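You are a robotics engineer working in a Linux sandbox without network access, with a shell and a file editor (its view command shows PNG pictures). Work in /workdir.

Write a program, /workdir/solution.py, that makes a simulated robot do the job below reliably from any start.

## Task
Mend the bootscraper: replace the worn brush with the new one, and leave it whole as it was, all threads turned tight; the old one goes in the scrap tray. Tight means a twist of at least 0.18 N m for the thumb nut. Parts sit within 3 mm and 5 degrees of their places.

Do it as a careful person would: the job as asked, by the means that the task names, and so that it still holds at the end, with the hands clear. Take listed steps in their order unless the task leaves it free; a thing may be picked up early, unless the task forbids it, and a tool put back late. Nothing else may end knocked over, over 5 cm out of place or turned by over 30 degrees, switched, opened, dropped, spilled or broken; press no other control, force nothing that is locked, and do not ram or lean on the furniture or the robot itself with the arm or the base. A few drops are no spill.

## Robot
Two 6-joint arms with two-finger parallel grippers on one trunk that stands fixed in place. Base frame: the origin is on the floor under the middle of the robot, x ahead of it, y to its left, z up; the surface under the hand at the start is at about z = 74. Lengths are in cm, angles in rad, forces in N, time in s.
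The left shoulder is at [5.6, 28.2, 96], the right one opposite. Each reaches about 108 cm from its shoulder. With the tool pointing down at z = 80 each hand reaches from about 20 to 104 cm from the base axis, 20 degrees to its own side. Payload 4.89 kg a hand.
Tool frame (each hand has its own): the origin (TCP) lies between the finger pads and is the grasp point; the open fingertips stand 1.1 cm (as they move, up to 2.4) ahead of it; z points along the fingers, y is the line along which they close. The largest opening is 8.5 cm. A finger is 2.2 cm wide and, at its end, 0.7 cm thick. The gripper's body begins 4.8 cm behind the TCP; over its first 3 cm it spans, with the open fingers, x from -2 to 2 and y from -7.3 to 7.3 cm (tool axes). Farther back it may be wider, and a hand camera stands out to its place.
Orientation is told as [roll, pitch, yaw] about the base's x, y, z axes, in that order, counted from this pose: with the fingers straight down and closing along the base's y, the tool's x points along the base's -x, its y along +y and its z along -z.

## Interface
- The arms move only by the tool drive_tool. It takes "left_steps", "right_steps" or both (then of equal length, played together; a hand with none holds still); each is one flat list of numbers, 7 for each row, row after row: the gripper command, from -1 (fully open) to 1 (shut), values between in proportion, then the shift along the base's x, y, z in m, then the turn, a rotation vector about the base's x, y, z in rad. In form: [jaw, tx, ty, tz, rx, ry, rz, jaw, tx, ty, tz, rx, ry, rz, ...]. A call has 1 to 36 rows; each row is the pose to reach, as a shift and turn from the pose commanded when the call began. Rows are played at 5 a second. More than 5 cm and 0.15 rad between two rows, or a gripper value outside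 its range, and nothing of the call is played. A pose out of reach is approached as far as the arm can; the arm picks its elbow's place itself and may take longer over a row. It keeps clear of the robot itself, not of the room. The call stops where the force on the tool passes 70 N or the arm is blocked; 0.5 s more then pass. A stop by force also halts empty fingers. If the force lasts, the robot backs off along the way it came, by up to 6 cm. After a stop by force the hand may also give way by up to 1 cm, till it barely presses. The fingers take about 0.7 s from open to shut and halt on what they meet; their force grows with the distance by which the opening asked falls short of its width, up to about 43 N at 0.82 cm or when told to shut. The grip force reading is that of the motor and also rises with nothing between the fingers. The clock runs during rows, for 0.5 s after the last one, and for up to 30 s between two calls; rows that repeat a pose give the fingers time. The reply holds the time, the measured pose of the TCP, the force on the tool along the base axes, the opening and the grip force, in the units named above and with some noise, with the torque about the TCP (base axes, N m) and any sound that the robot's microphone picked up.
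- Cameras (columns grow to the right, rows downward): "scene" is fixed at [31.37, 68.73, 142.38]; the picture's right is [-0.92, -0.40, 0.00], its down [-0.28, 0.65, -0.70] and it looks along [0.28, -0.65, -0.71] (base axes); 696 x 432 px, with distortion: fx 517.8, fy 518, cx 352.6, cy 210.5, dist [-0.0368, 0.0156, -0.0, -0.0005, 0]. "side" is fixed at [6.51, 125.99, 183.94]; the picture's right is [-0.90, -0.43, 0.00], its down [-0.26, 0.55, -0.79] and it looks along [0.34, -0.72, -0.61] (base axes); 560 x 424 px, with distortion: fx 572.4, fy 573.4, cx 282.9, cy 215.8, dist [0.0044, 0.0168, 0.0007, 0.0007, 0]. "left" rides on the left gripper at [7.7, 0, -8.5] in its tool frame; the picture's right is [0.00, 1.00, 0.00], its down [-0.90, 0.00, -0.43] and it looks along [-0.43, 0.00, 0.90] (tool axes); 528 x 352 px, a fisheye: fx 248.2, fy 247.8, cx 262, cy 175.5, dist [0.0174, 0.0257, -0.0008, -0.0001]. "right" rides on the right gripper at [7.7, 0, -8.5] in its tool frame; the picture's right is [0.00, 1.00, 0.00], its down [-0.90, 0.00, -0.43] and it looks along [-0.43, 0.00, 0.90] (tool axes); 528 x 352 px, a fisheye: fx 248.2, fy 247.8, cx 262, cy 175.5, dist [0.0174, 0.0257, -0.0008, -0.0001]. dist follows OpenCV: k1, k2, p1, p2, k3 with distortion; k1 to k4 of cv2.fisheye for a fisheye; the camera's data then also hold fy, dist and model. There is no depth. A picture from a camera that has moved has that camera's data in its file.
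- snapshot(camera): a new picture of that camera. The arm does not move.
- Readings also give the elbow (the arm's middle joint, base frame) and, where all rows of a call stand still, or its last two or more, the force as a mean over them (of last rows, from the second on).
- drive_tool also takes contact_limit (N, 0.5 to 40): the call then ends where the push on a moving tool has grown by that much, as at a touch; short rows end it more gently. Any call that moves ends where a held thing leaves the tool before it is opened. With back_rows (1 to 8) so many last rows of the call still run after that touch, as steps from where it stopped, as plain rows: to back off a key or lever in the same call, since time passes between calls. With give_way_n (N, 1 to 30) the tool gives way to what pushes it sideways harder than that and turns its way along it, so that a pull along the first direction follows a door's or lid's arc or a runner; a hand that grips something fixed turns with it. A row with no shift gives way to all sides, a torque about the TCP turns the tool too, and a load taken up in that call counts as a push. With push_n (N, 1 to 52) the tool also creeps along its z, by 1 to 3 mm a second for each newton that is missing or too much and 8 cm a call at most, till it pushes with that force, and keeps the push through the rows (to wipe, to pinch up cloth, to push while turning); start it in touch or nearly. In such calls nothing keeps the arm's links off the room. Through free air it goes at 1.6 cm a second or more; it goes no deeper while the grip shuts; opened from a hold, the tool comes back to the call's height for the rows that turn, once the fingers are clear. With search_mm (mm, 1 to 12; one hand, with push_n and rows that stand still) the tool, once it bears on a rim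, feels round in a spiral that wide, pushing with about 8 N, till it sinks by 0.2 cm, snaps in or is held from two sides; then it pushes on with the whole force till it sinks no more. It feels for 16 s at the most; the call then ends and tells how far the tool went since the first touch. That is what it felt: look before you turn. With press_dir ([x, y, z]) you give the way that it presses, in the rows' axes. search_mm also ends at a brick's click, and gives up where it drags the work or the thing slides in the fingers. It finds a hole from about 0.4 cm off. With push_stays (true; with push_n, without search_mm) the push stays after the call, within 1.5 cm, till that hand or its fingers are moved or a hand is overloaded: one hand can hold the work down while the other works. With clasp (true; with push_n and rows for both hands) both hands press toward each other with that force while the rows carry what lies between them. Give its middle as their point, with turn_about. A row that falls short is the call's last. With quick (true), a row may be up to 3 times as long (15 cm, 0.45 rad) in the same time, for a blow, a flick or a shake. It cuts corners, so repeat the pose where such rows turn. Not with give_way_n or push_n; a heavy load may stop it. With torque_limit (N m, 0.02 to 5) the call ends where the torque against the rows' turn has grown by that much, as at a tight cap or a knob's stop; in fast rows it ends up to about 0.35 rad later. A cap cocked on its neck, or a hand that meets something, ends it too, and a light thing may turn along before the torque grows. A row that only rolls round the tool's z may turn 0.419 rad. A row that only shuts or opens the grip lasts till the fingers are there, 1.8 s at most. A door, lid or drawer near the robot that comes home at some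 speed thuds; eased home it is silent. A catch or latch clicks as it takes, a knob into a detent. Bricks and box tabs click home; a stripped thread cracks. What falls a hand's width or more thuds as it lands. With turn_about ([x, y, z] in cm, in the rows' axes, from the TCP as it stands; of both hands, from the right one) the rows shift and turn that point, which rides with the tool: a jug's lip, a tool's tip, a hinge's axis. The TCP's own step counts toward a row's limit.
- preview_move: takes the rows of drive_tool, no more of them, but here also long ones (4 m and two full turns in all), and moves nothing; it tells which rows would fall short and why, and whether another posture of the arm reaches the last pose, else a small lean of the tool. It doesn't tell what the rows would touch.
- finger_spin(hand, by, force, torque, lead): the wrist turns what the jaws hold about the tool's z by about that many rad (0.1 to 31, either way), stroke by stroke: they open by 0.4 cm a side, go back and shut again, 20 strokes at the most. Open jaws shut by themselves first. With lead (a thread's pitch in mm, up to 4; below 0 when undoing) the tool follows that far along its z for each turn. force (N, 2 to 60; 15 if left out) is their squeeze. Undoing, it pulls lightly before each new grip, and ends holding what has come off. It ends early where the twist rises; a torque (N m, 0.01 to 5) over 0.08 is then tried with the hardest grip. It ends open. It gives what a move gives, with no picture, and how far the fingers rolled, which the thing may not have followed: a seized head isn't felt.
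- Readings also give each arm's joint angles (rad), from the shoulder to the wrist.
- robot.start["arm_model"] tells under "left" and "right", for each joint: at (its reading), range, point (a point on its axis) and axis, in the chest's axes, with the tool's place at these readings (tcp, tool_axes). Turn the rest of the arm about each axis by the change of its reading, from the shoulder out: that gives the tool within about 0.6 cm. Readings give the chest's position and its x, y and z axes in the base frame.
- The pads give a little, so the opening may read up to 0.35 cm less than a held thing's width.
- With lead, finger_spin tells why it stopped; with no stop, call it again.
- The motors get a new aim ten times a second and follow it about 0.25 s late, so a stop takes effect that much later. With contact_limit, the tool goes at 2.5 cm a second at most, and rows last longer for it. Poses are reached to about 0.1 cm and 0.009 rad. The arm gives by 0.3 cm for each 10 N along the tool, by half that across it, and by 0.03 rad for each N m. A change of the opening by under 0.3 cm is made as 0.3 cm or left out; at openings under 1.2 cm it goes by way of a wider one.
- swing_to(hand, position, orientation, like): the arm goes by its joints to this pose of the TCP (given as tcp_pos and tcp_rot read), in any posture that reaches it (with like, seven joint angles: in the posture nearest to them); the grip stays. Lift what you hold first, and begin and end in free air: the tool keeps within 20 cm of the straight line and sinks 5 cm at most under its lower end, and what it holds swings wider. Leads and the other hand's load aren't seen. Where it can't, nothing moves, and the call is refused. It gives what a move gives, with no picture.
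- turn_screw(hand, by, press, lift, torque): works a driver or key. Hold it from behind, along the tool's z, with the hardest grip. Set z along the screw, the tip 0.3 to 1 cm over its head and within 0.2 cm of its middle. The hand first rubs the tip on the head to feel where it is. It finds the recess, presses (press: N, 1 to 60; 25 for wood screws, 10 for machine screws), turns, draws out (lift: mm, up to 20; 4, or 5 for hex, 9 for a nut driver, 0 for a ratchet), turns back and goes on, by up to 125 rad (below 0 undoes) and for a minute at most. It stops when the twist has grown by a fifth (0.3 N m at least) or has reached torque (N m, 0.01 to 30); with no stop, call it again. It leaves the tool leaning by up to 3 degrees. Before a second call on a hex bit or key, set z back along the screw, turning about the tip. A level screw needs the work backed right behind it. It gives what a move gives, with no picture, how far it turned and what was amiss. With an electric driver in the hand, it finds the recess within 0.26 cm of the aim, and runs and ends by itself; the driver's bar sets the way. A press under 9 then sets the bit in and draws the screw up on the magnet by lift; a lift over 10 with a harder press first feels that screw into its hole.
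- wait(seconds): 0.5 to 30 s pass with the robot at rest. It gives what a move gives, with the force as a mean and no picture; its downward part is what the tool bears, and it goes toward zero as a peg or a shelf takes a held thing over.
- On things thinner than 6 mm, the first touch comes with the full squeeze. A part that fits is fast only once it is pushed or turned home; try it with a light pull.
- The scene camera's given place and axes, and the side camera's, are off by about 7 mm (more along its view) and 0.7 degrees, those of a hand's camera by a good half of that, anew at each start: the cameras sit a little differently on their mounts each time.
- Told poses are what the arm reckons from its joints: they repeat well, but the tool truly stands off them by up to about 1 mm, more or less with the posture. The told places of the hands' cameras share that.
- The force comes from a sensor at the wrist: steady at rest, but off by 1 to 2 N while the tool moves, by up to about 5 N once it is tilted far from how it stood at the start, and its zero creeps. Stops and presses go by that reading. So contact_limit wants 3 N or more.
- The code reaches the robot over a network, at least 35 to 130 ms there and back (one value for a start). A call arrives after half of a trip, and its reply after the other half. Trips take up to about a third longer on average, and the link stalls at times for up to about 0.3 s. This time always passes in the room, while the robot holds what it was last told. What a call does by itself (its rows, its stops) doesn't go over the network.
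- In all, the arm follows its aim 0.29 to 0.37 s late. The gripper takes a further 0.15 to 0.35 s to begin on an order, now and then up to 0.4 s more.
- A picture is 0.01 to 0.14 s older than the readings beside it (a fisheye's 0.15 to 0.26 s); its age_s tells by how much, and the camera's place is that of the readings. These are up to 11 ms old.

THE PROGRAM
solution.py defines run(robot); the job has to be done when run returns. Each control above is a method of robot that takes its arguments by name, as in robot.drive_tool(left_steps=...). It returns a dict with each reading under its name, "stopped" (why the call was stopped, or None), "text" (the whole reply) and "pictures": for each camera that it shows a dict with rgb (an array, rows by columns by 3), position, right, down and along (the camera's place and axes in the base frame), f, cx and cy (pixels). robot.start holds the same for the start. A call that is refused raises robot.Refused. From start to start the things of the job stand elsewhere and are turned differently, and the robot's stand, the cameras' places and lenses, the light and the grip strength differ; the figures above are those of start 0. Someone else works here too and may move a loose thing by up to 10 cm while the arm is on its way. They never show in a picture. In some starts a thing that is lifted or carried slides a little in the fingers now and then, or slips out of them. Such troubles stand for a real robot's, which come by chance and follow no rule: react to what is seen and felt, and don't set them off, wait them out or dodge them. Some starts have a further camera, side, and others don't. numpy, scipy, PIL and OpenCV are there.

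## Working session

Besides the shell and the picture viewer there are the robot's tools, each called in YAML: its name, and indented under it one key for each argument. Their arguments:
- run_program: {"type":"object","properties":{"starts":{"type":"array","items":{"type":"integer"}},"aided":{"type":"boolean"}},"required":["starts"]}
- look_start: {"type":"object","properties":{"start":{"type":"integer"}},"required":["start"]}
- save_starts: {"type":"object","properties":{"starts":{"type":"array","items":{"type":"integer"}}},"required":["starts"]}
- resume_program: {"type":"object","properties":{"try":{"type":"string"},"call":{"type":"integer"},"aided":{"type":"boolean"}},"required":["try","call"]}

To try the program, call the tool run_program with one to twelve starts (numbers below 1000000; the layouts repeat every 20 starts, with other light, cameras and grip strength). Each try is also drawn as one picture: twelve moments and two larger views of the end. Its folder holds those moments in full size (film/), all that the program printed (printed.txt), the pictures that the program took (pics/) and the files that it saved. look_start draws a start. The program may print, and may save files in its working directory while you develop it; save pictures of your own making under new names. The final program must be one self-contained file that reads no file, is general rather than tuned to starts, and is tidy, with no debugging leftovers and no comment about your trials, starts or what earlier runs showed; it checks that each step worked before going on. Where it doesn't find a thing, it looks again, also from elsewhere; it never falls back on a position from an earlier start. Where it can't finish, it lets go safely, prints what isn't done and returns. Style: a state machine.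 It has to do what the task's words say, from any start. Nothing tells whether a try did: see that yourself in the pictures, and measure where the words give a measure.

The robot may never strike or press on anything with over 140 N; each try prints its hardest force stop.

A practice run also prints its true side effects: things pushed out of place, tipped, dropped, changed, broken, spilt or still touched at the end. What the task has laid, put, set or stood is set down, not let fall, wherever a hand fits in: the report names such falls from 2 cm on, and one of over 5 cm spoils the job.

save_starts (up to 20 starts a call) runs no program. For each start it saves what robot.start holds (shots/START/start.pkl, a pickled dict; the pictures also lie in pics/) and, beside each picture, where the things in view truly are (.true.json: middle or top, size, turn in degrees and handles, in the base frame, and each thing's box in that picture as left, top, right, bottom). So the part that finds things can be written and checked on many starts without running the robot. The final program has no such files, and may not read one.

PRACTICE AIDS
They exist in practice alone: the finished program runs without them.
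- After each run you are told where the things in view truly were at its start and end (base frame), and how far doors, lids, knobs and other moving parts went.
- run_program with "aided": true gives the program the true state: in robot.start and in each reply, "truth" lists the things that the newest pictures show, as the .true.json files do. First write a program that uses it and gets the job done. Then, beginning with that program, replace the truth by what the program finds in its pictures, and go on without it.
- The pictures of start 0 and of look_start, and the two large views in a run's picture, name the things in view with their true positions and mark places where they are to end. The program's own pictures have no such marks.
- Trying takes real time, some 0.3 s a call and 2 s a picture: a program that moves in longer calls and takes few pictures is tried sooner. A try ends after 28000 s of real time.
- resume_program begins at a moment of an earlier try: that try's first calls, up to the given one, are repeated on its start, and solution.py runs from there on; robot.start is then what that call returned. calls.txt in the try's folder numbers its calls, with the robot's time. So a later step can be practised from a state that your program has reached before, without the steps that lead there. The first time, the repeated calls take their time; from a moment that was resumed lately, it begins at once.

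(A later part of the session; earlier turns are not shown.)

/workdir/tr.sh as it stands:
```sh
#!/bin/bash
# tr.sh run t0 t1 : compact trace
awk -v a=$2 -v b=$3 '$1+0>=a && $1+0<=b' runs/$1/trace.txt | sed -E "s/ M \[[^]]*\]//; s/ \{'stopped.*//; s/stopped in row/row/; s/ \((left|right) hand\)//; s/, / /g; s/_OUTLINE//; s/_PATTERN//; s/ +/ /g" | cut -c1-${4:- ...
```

run_program:
  starts: [108,100,101,104,105,106,109,111]
  aided: true

```text
start 108: the program ran to its end; ended at 921 s after 325 calls; force stops 0; side effects: none; picture: runs/019_start108/film.png
truly, at the start (base frame, cm): scraper frame middle [50.8, -14.9, 79.8], turned -90.0 degrees; new brush middle [48.9, -39.7, 76.6], turned 29.0 degrees; thumb nut middle [50.8, -26.4, 79.0], turned -90.0 degrees; worn brush middle [50.8, -14.9, 78.6], turned -90.0 degrees; scrap tray top [53.5, 13.1, 75.0], turned 2.0 degrees; scrap tray middle [53.5, 13.1, 75.9], turned 2.0 degrees; scraper kit board middle [54.6, -12.9, 74.3], turned -88.0 degrees; scraper leaflet middle [85.9, -10.1, 87.3], turned -88.0 degrees
truly, at the end (base frame, cm): scraper frame middle [50.8, -15.0, 79.8], turned -90.0 degrees; new brush middle [50.9, -15.0, 78.6], turned 90.0 degrees; thumb nut middle [50.8, -26.5, 79.0], turned 54.0 degrees; worn brush middle [53.5, 13.0, 77.0], turned 2.0 degrees; scrap tray top [53.5, 13.1, 75.0], turned 2.0 degrees; scrap tray middle [53.5, 13.1, 75.9], turned 2.0 degrees; scraper kit board middle [54.6, -12.9, 74.3], turned -88.0 degrees; scraper leaflet middle [85.9, -10.1, 87.3], turned -88.0 degrees
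409 INJECTED scrap_worn_brush [-2.79 -0.14 5.36 | 0.2 0.1 -0.13]
409 scrap_worn_brush: the left hand lost what it held
555 INJECTED fit_new_brush [20.89 -3.98 5.40 | -0.1 0.1 162.47]
555 fit_new_brush: the right hand lost what it held
598 fit_new_brush: the right hand lost what it held
920 Done. The nut bears a twist of 0.25 N m without turning.

start 100: the program ran to its end; ended at 1816 s after 906 calls; force stops 0; side effects: none; picture: runs/019_start100/film.png
truly, at the start (base frame, cm): scraper frame middle [60.2, 5.3, 79.8], turned -98.0 degrees; new brush middle [58.1, -24.5, 76.6], turned -123.0 degrees; thumb nut middle [58.6, -6.1, 79.0], turned -98.0 degrees; worn brush middle [60.2, 5.3, 78.6], turned -98.0 degrees; scrap tray top [64.1, 34.0, 75.0], turned -2.0 degrees; scrap tray middle [64.1, 34.0, 75.9], turned -2.0 degrees; scraper kit board middle [63.4, 8.0, 74.3], turned -92.0 degrees
truly, at the end (base frame, cm): scraper frame middle [60.2, 5.3, 79.8], turned -98.0 degrees; new brush middle [54.8, -8.2, 79.3], turned -98.0 degrees; thumb nut middle [52.0, -6.0, 77.4], turned 165.0 degrees; worn brush middle [64.0, 34.0, 77.0], turned -2.0 degrees; scrap tray top [64.1, 34.0, 75.0], turned -2.0 degrees; scrap tray middle [64.1, 34.0, 75.9], turned -2.0 degrees; scraper kit board middle [63.4, 8.0, 74.3], turned -92.0 degrees
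466 INJECTED scrap_worn_brush [-5.69 -0.04 5.28 | 0.1 -0.0 -0.29]
573 INJECTED fit_new_brush [14.38 -0.04 5.36 | -0.0 -0.1 -179.83]
573 fit_new_brush: the right hand lost what it held
651 fit_new_brush: the new brush droops too far
701 fit_new_brush: the new brush droops too far
807 fit_new_brush: the right hand lost what it held
906 fit_new_brush: the new brush droops too far
1038 look_at_new_brush: the new brush wasn't found
1161 look_at_new_brush: the new brush wasn't found
1294 look_at_new_brush: the new brush wasn't found
1420 look_at_new_brush: the new brush wasn't found
1552 look_at_new_brush: the new brush wasn't found
1684 look_at_new_brush: the new brush wasn't found
1803 look_at_new_brush: the new brush wasn't found
1816 Not done: the new brush isn't fitted; the nut isn't tightened on the new brush

start 101: the program ran to its end; ended at 747 s after 265 calls; force stops 0; side effects: none; picture: runs/019_start101/film.png
truly, at the start (base frame, cm): scraper frame middle [59.5, -12.2, 79.8], turned -105.0 degrees; new brush middle [60.3, -45.3, 76.6], turned 69.0 degrees; thumb nut middle [56.5, -23.3, 79.0], turned -105.0 degrees; worn brush middle [59.5, -12.2, 78.6], turned -105.0 degrees; scrap tray top [61.0, 13.5, 75.0], turned 0.0 degrees; scrap tray middle [61.0, 13.5, 75.9], turned 0.0 degrees; scraper kit board middle [61.1, -12.5, 74.3], turned -90.0 degrees; scraper leaflet middle [89.0, -5.1, 87.3], turned -93.0 degrees
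truly, at the end (base frame, cm): scraper frame middle [59.5, -12.2, 79.8], turned -105.0 degrees; new brush middle [59.5, -12.3, 78.6], turned 75.0 degrees; thumb nut middle [56.5, -23.3, 79.0], turned -119.0 degrees; worn brush middle [60.9, 13.4, 77.0], turned 0.0 degrees; scrap tray top [61.0, 13.5, 75.0], turned 0.0 degrees; scrap tray middle [61.0, 13.5, 75.9], turned 0.0 degrees; scraper kit board middle [61.1, -12.5, 74.3], turned -90.0 degrees; scraper leaflet middle [89.0, -5.1, 87.3], turned -93.0 degrees
344 INJECTED scrap_worn_brush [-8.61 0.01 5.35 | 0.1 -0.1 -0.04]
451 INJECTED fit_new_brush [18.27 -0.01 5.32 | 0.1 -0.0 -179.93]
451 fit_new_brush: the right hand lost what it held
746 Done. The nut bears a twist of 0.25 N m without turning.

start 104: the program ran to its end; ended at 712 s after 241 calls; force stops 0; side effects: none; picture: runs/019_start104/film.png
truly, at the start (base frame, cm): scraper frame middle [63.1, 0.4, 79.8], turned -81.0 degrees; new brush middle [59.6, -21.3, 76.6], turned 0.0 degrees; thumb nut middle [65.0, -11.0, 79.0], turned -81.0 degrees; worn brush middle [63.1, 0.4, 78.6], turned -81.0 degrees; scrap tray top [64.5, 27.8, 75.0], turned -1.0 degrees; scrap tray middle [64.5, 27.8, 75.9], turned -1.0 degrees; scraper kit board middle [64.2, 1.8, 74.3], turned -91.0 degrees
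truly, at the end (base frame, cm): scraper frame middle [63.1, 0.4, 79.8], turned -81.0 degrees; new brush middle [63.1, 0.4, 78.6], turned 99.0 degrees; thumb nut middle [64.9, -11.0, 79.0], turned 86.0 degrees; worn brush middle [64.6, 27.7, 77.0], turned -1.0 degrees; scrap tray top [64.5, 27.8, 75.0], turned -1.0 degrees; scrap tray middle [64.5, 27.8, 75.9], turned -1.0 degrees; scraper kit board middle [64.2, 1.8, 74.3], turned -91.0 degrees
357 INJECTED scrap_worn_brush [-8.61 -0.08 5.24 | -0.0 0.2 -0.15]
438 INJECTED fit_new_brush [20.92 -6.72 -0.06 | 0.3 -0.0 80.69]
711 Done. The nut bears a twist of 0.25 N m without turning.

start 105: the program ran to its end; ended at 840 s after 291 calls; force stops 0; side effects: none; picture: runs/019_start105/film.png
truly, at the start (base frame, cm): scraper frame middle [82.6, -6.3, 79.8], turned -85.0 degrees; new brush middle [74.5, -31.1, 76.6], turned -6.0 degrees; thumb nut middle [83.6, -17.8, 79.0], turned -85.0 degrees; worn brush middle [82.6, -6.3, 78.6], turned -85.0 degrees; scrap tray top [79.6, 17.4, 75.0], turned 0.0 degrees; scrap tray middle [79.6, 17.4, 75.9], turned 0.0 degrees; scraper kit board middle [79.5, -8.6, 74.3], turned -90.0 degrees
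truly, at the end (base frame, cm): scraper frame middle [82.6, -6.3, 79.8], turned -85.0 degrees; new brush middle [82.7, -6.4, 78.6], turned 95.0 degrees; thumb nut middle [83.7, -17.8, 79.0], turned -104.0 degrees; worn brush middle [79.6, 17.3, 77.0], turned 0.0 degrees; scrap tray top [79.6, 17.4, 75.0], turned 0.0 degrees; scrap tray middle [79.6, 17.4, 75.9], turned 0.0 degrees; scraper kit board middle [79.5, -8.6, 74.3], turned -90.0 degrees
355 INJECTED scrap_worn_brush [-2.95 0.06 5.28 | -0.1 0.2 -0.08]
355 scrap_worn_brush: the left hand lost what it held
499 INJECTED fit_new_brush [18.88 -6.81 5.35 | -0.0 -0.3 148.48]
499 fit_new_brush: the right hand lost what it held
839 Done. The nut bears a twist of 0.25 N m without turning.

start 106: the program ran to its end; ended at 719 s after 241 calls; force stops 0; side effects: none; picture: runs/019_start106/film.png
truly, at the start (base frame, cm): scraper frame middle [58.4, -6.8, 79.8], turned -81.0 degrees; new brush middle [57.1, -26.9, 76.6], turned -2.0 degrees; thumb nut middle [60.3, -18.2, 79.0], turned -81.0 degrees; worn brush middle [58.4, -6.8, 78.6], turned -81.0 degrees; scrap tray top [58.6, 24.1, 75.0], turned -2.0 degrees; scrap tray middle [58.6, 24.1, 75.9], turned -2.0 degrees; scraper kit board middle [57.8, -1.9, 74.3], turned -92.0 degrees; scraper leaflet middle [89.2, 7.0, 87.3], turned -100.0 degrees
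truly, at the end (base frame, cm): scraper frame middle [58.4, -6.8, 79.8], turned -81.0 degrees; new brush middle [58.4, -6.9, 78.6], turned 99.0 degrees; thumb nut middle [60.3, -18.2, 79.0], turned -97.0 degrees; worn brush middle [58.6, 24.1, 77.0], turned -1.0 degrees; scrap tray top [58.6, 24.1, 75.0], turned -2.0 degrees; scrap tray middle [58.6, 24.1, 75.9], turned -2.0 degrees; scraper kit board middle [57.8, -1.9, 74.3], turned -92.0 degrees; scraper leaflet middle [89.2, 7.0, 87.3], turned -100.0 degrees
346 INJECTED scrap_worn_brush [-7.59 0.06 5.29 | -0.2 0.1 0.30]
433 INJECTED fit_new_brush [19.59 -4.49 -0.09 | -0.1 0.4 79.08]
718 Done. The nut bears a twist of 0.25 N m without turning.

start 109: the program ran to its end; ended at 844 s after 319 calls; force stops 0; side effects: none; picture: runs/019_start109/film.png
truly, at the start (base frame, cm): scraper frame middle [73.2, -3.1, 79.8], turned -92.0 degrees; new brush middle [72.4, -36.6, 76.6], turned 38.0 degrees; thumb nut middle [72.8, -14.6, 79.0], turned -92.0 degrees; worn brush middle [73.2, -3.1, 78.6], turned -92.0 degrees; scrap tray top [70.7, 19.0, 75.0], turned -3.0 degrees; scrap tray middle [70.7, 19.0, 75.9], turned -3.0 degrees; scraper kit board middle [69.5, -7.0, 74.3], turned -93.0 degrees
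truly, at the end (base frame, cm): scraper frame middle [73.2, -3.1, 79.8], turned -92.0 degrees; new brush middle [73.2, -3.0, 78.6], turned 88.0 degrees; thumb nut middle [72.9, -14.6, 79.0], turned -119.0 degrees; worn brush middle [70.6, 19.0, 77.0], turned -2.0 degrees; scrap tray top [70.7, 19.0, 75.0], turned -3.0 degrees; scrap tray middle [70.7, 19.0, 75.9], turned -3.0 degrees; scraper kit board middle [69.5, -7.0, 74.3], turned -93.0 degrees
349 INJECTED scrap_worn_brush [-3.78 -0.04 5.44 | -0.1 -0.0 0.03]
349 scrap_worn_brush: the left hand lost what it held
493 INJECTED fit_new_brush [16.20 -0.00 5.32 | -0.0 0.0 -179.73]
493 fit_new_brush: the right hand lost what it held
545 fit_new_brush: the new brush droops too far
843 Done. The nut bears a twist of 0.25 N m without turning.

start 111: the program ran to its end; ended at 1581 s after 844 calls; force stops 0; side effects: none; picture: runs/019_start111/film.png
truly, at the start (base frame, cm): scraper frame middle [66.0, -9.6, 79.8], turned -85.0 degrees; new brush middle [67.1, -38.3, 76.6], turned -145.0 degrees; thumb nut middle [67.0, -21.0, 79.0], turned -85.0 degrees; worn brush middle [66.0, -9.6, 78.6], turned -85.0 degrees; scrap tray top [68.9, 21.8, 75.0], turned 0.0 degrees; scrap tray middle [68.9, 21.8, 75.9], turned 0.0 degrees; scraper kit board middle [69.0, -4.2, 74.3], turned -90.0 degrees
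truly, at the end (base frame, cm): scraper frame middle [66.0, -9.6, 79.8], turned -85.0 degrees; new brush middle [67.1, -38.3, 76.6], turned -145.0 degrees; thumb nut middle [61.0, -22.4, 77.4], turned 88.0 degrees; worn brush middle [67.7, 1.4, 78.6], turned -92.0 degrees; scrap tray top [68.9, 21.8, 75.0], turned 0.0 degrees; scrap tray middle [68.9, 21.8, 75.9], turned 0.0 degrees; scraper kit board middle [69.0, -4.2, 74.3], turned -90.0 degrees
374 INJECTED scrap_worn_brush [-10.54 -0.03 5.31 | -0.0 -0.1 -0.14]
374 scrap_worn_brush: the left hand lost what it held
475 look_at_worn_brush: the worn brush wasn't found
577 look_at_worn_brush: the worn brush wasn't found
690 look_at_worn_brush: the worn brush wasn't found
803 look_at_worn_brush: the worn brush wasn't found
906 look_at_worn_brush: the worn brush wasn't found
1021 look_at_worn_brush: the worn brush wasn't found
1136 look_at_worn_brush: the worn brush wasn't found
1238 look_at_worn_brush: the worn brush wasn't found
1343 look_at_worn_brush: the worn brush wasn't found
1456 look_at_worn_brush: the worn brush wasn't found
1568 look_at_worn_brush: the worn brush wasn't found
1581 Not done: the worn brush isn't in the tray; the new brush isn't fitted; the nut isn't tightened on the new brush
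```

```bash
cd /workdir && for s in 108 105 109 111 100; do echo == $s; grep -E "TRUTH (worn|new) brush|PRINT|>> lay_new" runs/019_start$s/trace.txt | grep -A1 -E "lost what|droops|lay_new" | grep -v "^--" | cut -c1-110 | head -14; done; ./tr.sh 019_start100 595 705 150 | grep -v "^ *[0-9.]* #.*drive . [0-9]* \[" | grep -v "search\|BOARD" | awk '!/best END/ || $4>0.8' | cut -c1-135 | head -60
```

```text
== 108
 409.5 PRINT scrap_worn_brush: the left hand lost what it held
 417.7      TRUTH worn brush [51.4, -12.3, 79.9] -93.0 6
 555.5 PRINT fit_new_brush: the right hand lost what it held
 562.4      TRUTH new brush [46.5, -36.0, 78.0] 80.0 6
 598.4 PRINT fit_new_brush: the right hand lost what it held
 605.7      TRUTH new brush [50.5, -38.0, 77.8] 89.0 6
== 105
 355.9 PRINT scrap_worn_brush: the left hand lost what it held
 364.0      TRUTH worn brush [82.3, -3.6, 79.9] -85.0 6
 499.3 PRINT fit_new_brush: the right hand lost what it held
 506.2      TRUTH new brush [77.3, -25.7, 79.3] 63.0 12
== 109
 349.7 PRINT scrap_worn_brush: the left hand lost what it held
 357.6      TRUTH worn brush [75.2, 0.8, 80.0] -87.0 6
 493.6 PRINT fit_new_brush: the right hand lost what it held
 500.1      TRUTH new brush [72.5, -19.8, 80.0] 90.0 16
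 545.4 PRINT fit_new_brush: the new brush droops too far
 553.0      TRUTH new brush [73.0, -5.1, 80.2] 89.0 7
== 111
 374.9 PRINT scrap_worn_brush: the left hand lost what it held
 382.9      TRUTH worn brush [67.7, 1.4, 78.6] -92.0 95
== 100
 573.1 PRINT fit_new_brush: the right hand lost what it held
 579.8      TRUTH new brush [58.0, -9.5, 80.4] -98.0 17
 651.4 PRINT fit_new_brush: the new brush droops too far
 666.2      TRUTH new brush [58.0, -9.5, 80.4] -98.0 17
 701.2 PRINT fit_new_brush: the new brush droops too far
 716.6      TRUTH new brush [57.9, -9.5, 80.4] -98.0 17
 807.3 PRINT fit_new_brush: the right hand lost what it held
 814.1      TRUTH new brush [57.6, -9.2, 80.5] -97.0 18
 906.9 PRINT fit_new_brush: the new brush droops too far
 921.8      TRUTH new brush [54.8, -8.2, 79.3] -98.0 61
 600.2 look 51 right [57.42 -12.88 98.96 | -0.1 -0.2 81.59]
 603.1 look 52 right [57.80 -12.01 89.48 | 0.0 -0.1 81.13]
 603.1 best END 0.87 n14 [56.44 -20.08 76.94 | 0.1 -1.3 81.60] moved [-0.64 0.09 -0.26 | 0.1 -1.3 0.60]
 603.1 best END 0.87 n8 [56.45 -20.08 76.88 | 0.1 -1.3 81.66] moved [0.16 -0.07 -0.32 | 0.1 -1.3 0.66]
 607.3 look 53 right [59.23 -1.30 89.53 | 0.1 0.1 81.70]
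 616.8 look 54 right [54.05 -8.31 106.00 | 0.0 0.0 -8.19]
 621.7 look 55 right [58.26 -12.74 99.06 | 0.0 -0.1 75.17]
 624.6 look 56 right [57.79 -12.09 89.48 | 0.0 0.2 81.02]
 624.6 best END 0.84 n14 [56.43 -20.08 77.04 | 0.0 -1.3 82.17] moved [-0.65 0.10 -0.16 | 0.0 -1.3 1.17]
 624.6 best END 0.86 n8 [56.43 -20.08 76.97 | 0.0 -1.2 82.28] moved [0.07 -0.06 -0.23 | 0.0 -1.2 1.28]
 628.8 look 57 right [58.99 -1.21 89.50 | -0.3 0.2 82.33]
 628.8 >> fit_new_brush
 628.8 > pick_brush right new brush
 628.8 > straddle_brush right new brush
 639.0 #220 drive r 8 co6 [56.81 -17.89 82.59] [0.0 0.0 1.43] F [-1.5 0.9 0.2] w 5.59 0.1 
 640.1 look 58 right [56.80 -17.89 82.59 | 0.0 0.0 81.93]
 640.1 best END 0.97 n1 [56.40 -20.26 76.65 | 0.4 -16.3 81.83] moved [-0.13 0.01 -0.26 | 0.4 -0.2 0.08]
 643.7 #223 drive r 13 co5 [56.73 -17.96 78.2] [0.0 0.0 1.43] F [-1.2 0.8 -0.1] w 5.59 0.0 
 650.3 #225 drive r 16 co8 [56.68 -17.96 83.87] [0.0 0.003 1.428] F [-1.0 0.2 -1.9] w 3.99 32.3 
 651.4 TRUTH new brush [58.0 -9.5 86.0] -98.0 17
 651.4 look 59 right [56.68 -17.96 83.87 | 0.0 0.2 81.82]
 651.4 best END 1.00 n1 [56.28 -20.27 82.27 | 0.0 -18.9 81.82] moved [-0.03 0.07 -0.04 | 0.0 -3.0 -0.00]
 651.4 PRINT fit_new_brush: the new brush droops too far
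 656.6 #228 drive r 21 co4 [56.7 -17.96 79.72] [0.0 0.003 1.428] F [-1.1 0.9 -1.2] w 3.99 32.9 
 659.3 #229 drive r 20 co4 [56.73 -17.97 78.19] [0.0 -0.002 1.428] F [-1.2 0.7 0.2] w 3.99 32.3 row 10: TOUCH
 661.1 >> look_at_new_brush
 661.1 > locate_frame right
 661.1 > find right scraper
 666.2 TRUTH new brush [58.0 -9.5 80.4] -98.0 17
 666.2 look 60 right [59.50 1.38 99.03 | 0.0 -0.1 81.82]
 668.9 look 61 right [59.87 3.07 91.48 | 0.0 0.0 81.82]
 668.9 > find right new brush
 672.2 look 62 right [57.23 -13.48 99.00 | 0.0 -0.1 81.82]
 675.0 look 63 right [57.58 -11.82 89.51 | 0.0 -0.1 81.02]
 675.0 best END 0.84 n14 [56.34 -20.06 77.04 | 0.0 -1.2 81.76] moved [-0.81 -0.04 -0.16 | 0.0 -1.2 0.76]
 675.0 best END 0.86 n8 [56.34 -20.07 76.96 | 0.0 -1.2 81.73] moved [0.15 -0.04 -0.24 | 0.0 -1.2 0.73]
 679.1 look 64 right [59.10 -1.25 89.47 | 0.1 0.2 81.59]
 679.1 >> fit_new_brush
 679.1 > pick_brush right new brush
 679.1 > straddle_brush right new brush
 689.5 #248 drive r 8 co6 [56.69 -17.91 82.55] [0.002 0.002 1.422] F [-1.0 0.7 -0.2] w 5.62 0.1 
 690.6 look 65 right [56.68 -17.91 82.55 | 0.1 0.1 81.59]
 690.6 best END 1.00 n1 [56.32 -20.25 76.61 | 0.4 -16.4 81.73] moved [-0.11 -0.01 -0.29 | 0.4 -0.1 0.10]
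 694.2 #251 drive r 13 co5 [56.67 -17.92 78.21] [0.002 0.003 1.424] F [-1.4 0.2 0.1] w 5.62 0.0 
 700.1 #253 drive r 16 co8 [56.65 -17.95 83.85] [0.002 0.005 1.422] F [-1.4 0.7 -1.5] w 3.99 32.8 
 701.2 TRUTH new brush [57.9 -9.5 86.0] -99.0 17
 701.2 look 66 right [56.65 -17.95 83.84 | 0.1 0.3 81.47]
 701.2 best END 0.95 n1 [56.24 -20.27 82.18 | 0.1 -18.5 81.45] moved [-0.02 0.06 -0.04 | 0.0 -2.3 0.01]
 701.2 PRINT fit_new_brush: the new brush droops too far
```

```bash
cd /workdir && ./tr.sh 019_start111 380 400 150 | grep -E "look|search"; ./tr.sh 019_start100 925 950 150 | grep -E "look|search" | head -8; grep -E "look [0-9]|search NEW|TRUTH new" runs/017_start41/trace.txt | grep -A6 "TRUTH new.* 95$" | head -8 | cut -c1-120;  grep -E "look [0-9]|search WORN|TRUTH worn" runs/017_start43/trace.txt | grep -A6 "TRUTH worn.* 95$" | head -8 | cut -c1-120
```

```text
 382.9 look 28 left [64.70 21.74 98.96 | 0.1 0.0 0.29]
 382.9 search TRAY 0.87 [68.72 21.76 77.20 | 0.0 0.0 0.00]
 387.6 look 29 left [64.79 4.94 99.01 | 0.2 0.3 -85.20]
 387.6 search WORN_BRUSH 0.74 [67.52 3.78 77.20 | 0.0 0.0 93.00]
 390.0 look 30 left [67.35 7.80 99.00 | -0.2 0.2 -86.92]
 390.0 search WORN_BRUSH 0.75 [67.92 -1.82 77.20 | 0.0 0.0 87.00]
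 392.7 look 31 left [68.11 2.19 89.50 | -0.1 0.0 -92.99]
 398.5 look 32 left [64.82 4.96 99.00 | 0.1 -0.1 -85.49]
 398.5 search WORN_BRUSH 0.72 [67.52 2.58 77.20 | 0.0 0.0 93.00]
 928.0 look 104 right [56.95 -13.42 99.00 | 0.0 -0.1 82.79]
 928.0 search NEW_BRUSH 0.69 [55.06 -7.85 77.20 | 0.0 0.0 81.00]
 930.5 look 105 right [56.95 -13.42 99.00 | 0.0 -0.1 82.79]
 930.5 search NEW_BRUSH 0.73 [65.86 2.15 77.20 | 0.0 0.0 66.00]
 933.6 look 106 right [64.23 -1.46 99.00 | 0.1 0.1 66.18]
 933.6 search NEW_BRUSH 0.81 [66.66 5.75 77.20 | 0.0 0.0 78.00]
 936.4 look 107 right [65.85 1.87 89.49 | 0.1 0.1 78.09]
 945.2 look 108 right [53.47 -8.94 105.94 | 0.1 0.0 -6.82]
 489.8      TRUTH new brush [59.8, -24.0, 78.6] 83.0 95
 489.8   look 56 right [58.39 -16.12 99.03 | 0.1 -0.1 75.00]
 492.4   look 57 right [58.77 -14.48 91.53 | 0.1 -0.1 74.54]
 495.3   look 58 right [55.76 -27.29 99.00 | 0.1 -0.1 74.54]
 495.3     search NEW_BRUSH_PATTERN 0.68 [59.66 -23.83 77.20 | 0.0 0.0 78.00]
 497.5   look 59 right [55.76 -27.29 99.00 | 0.1 -0.1 74.54]
 497.5     search NEW_BRUSH_PATTERN 0.73 [63.66 -17.43 77.20 | 0.0 0.0 57.00]
 449.9      TRUTH worn brush [53.4, 13.8, 76.6] -172.0 95
 449.9   look 36 left [52.08 23.86 99.03 | -0.1 0.2 2.01]
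 452.9   look 37 left [50.93 10.73 99.03 | 0.1 0.0 30.31]
 452.9     search WORN_BRUSH_PATTERN 0.71 [51.62 13.14 77.20 | 0.0 0.0 6.00]
 455.8   look 38 left [47.70 12.72 98.96 | -0.1 -0.2 6.07]
 455.8     search WORN_BRUSH_PATTERN 0.72 [50.82 13.54 77.20 | 0.0 0.0 9.00]
 458.5   look 39 left [46.88 12.86 89.52 | 0.0 0.0 9.00]
```

```bash
cd /workdir && ls && wc -l src/*.py
```

```text
build.sh
dev
pics
runs
shots
solution.py
src
start0
tr.sh
v
  141 src/10_base.py
  395 src/20_vision.py
  172 src/30_arm.py
  564 src/40_task.py
 1272 total
```

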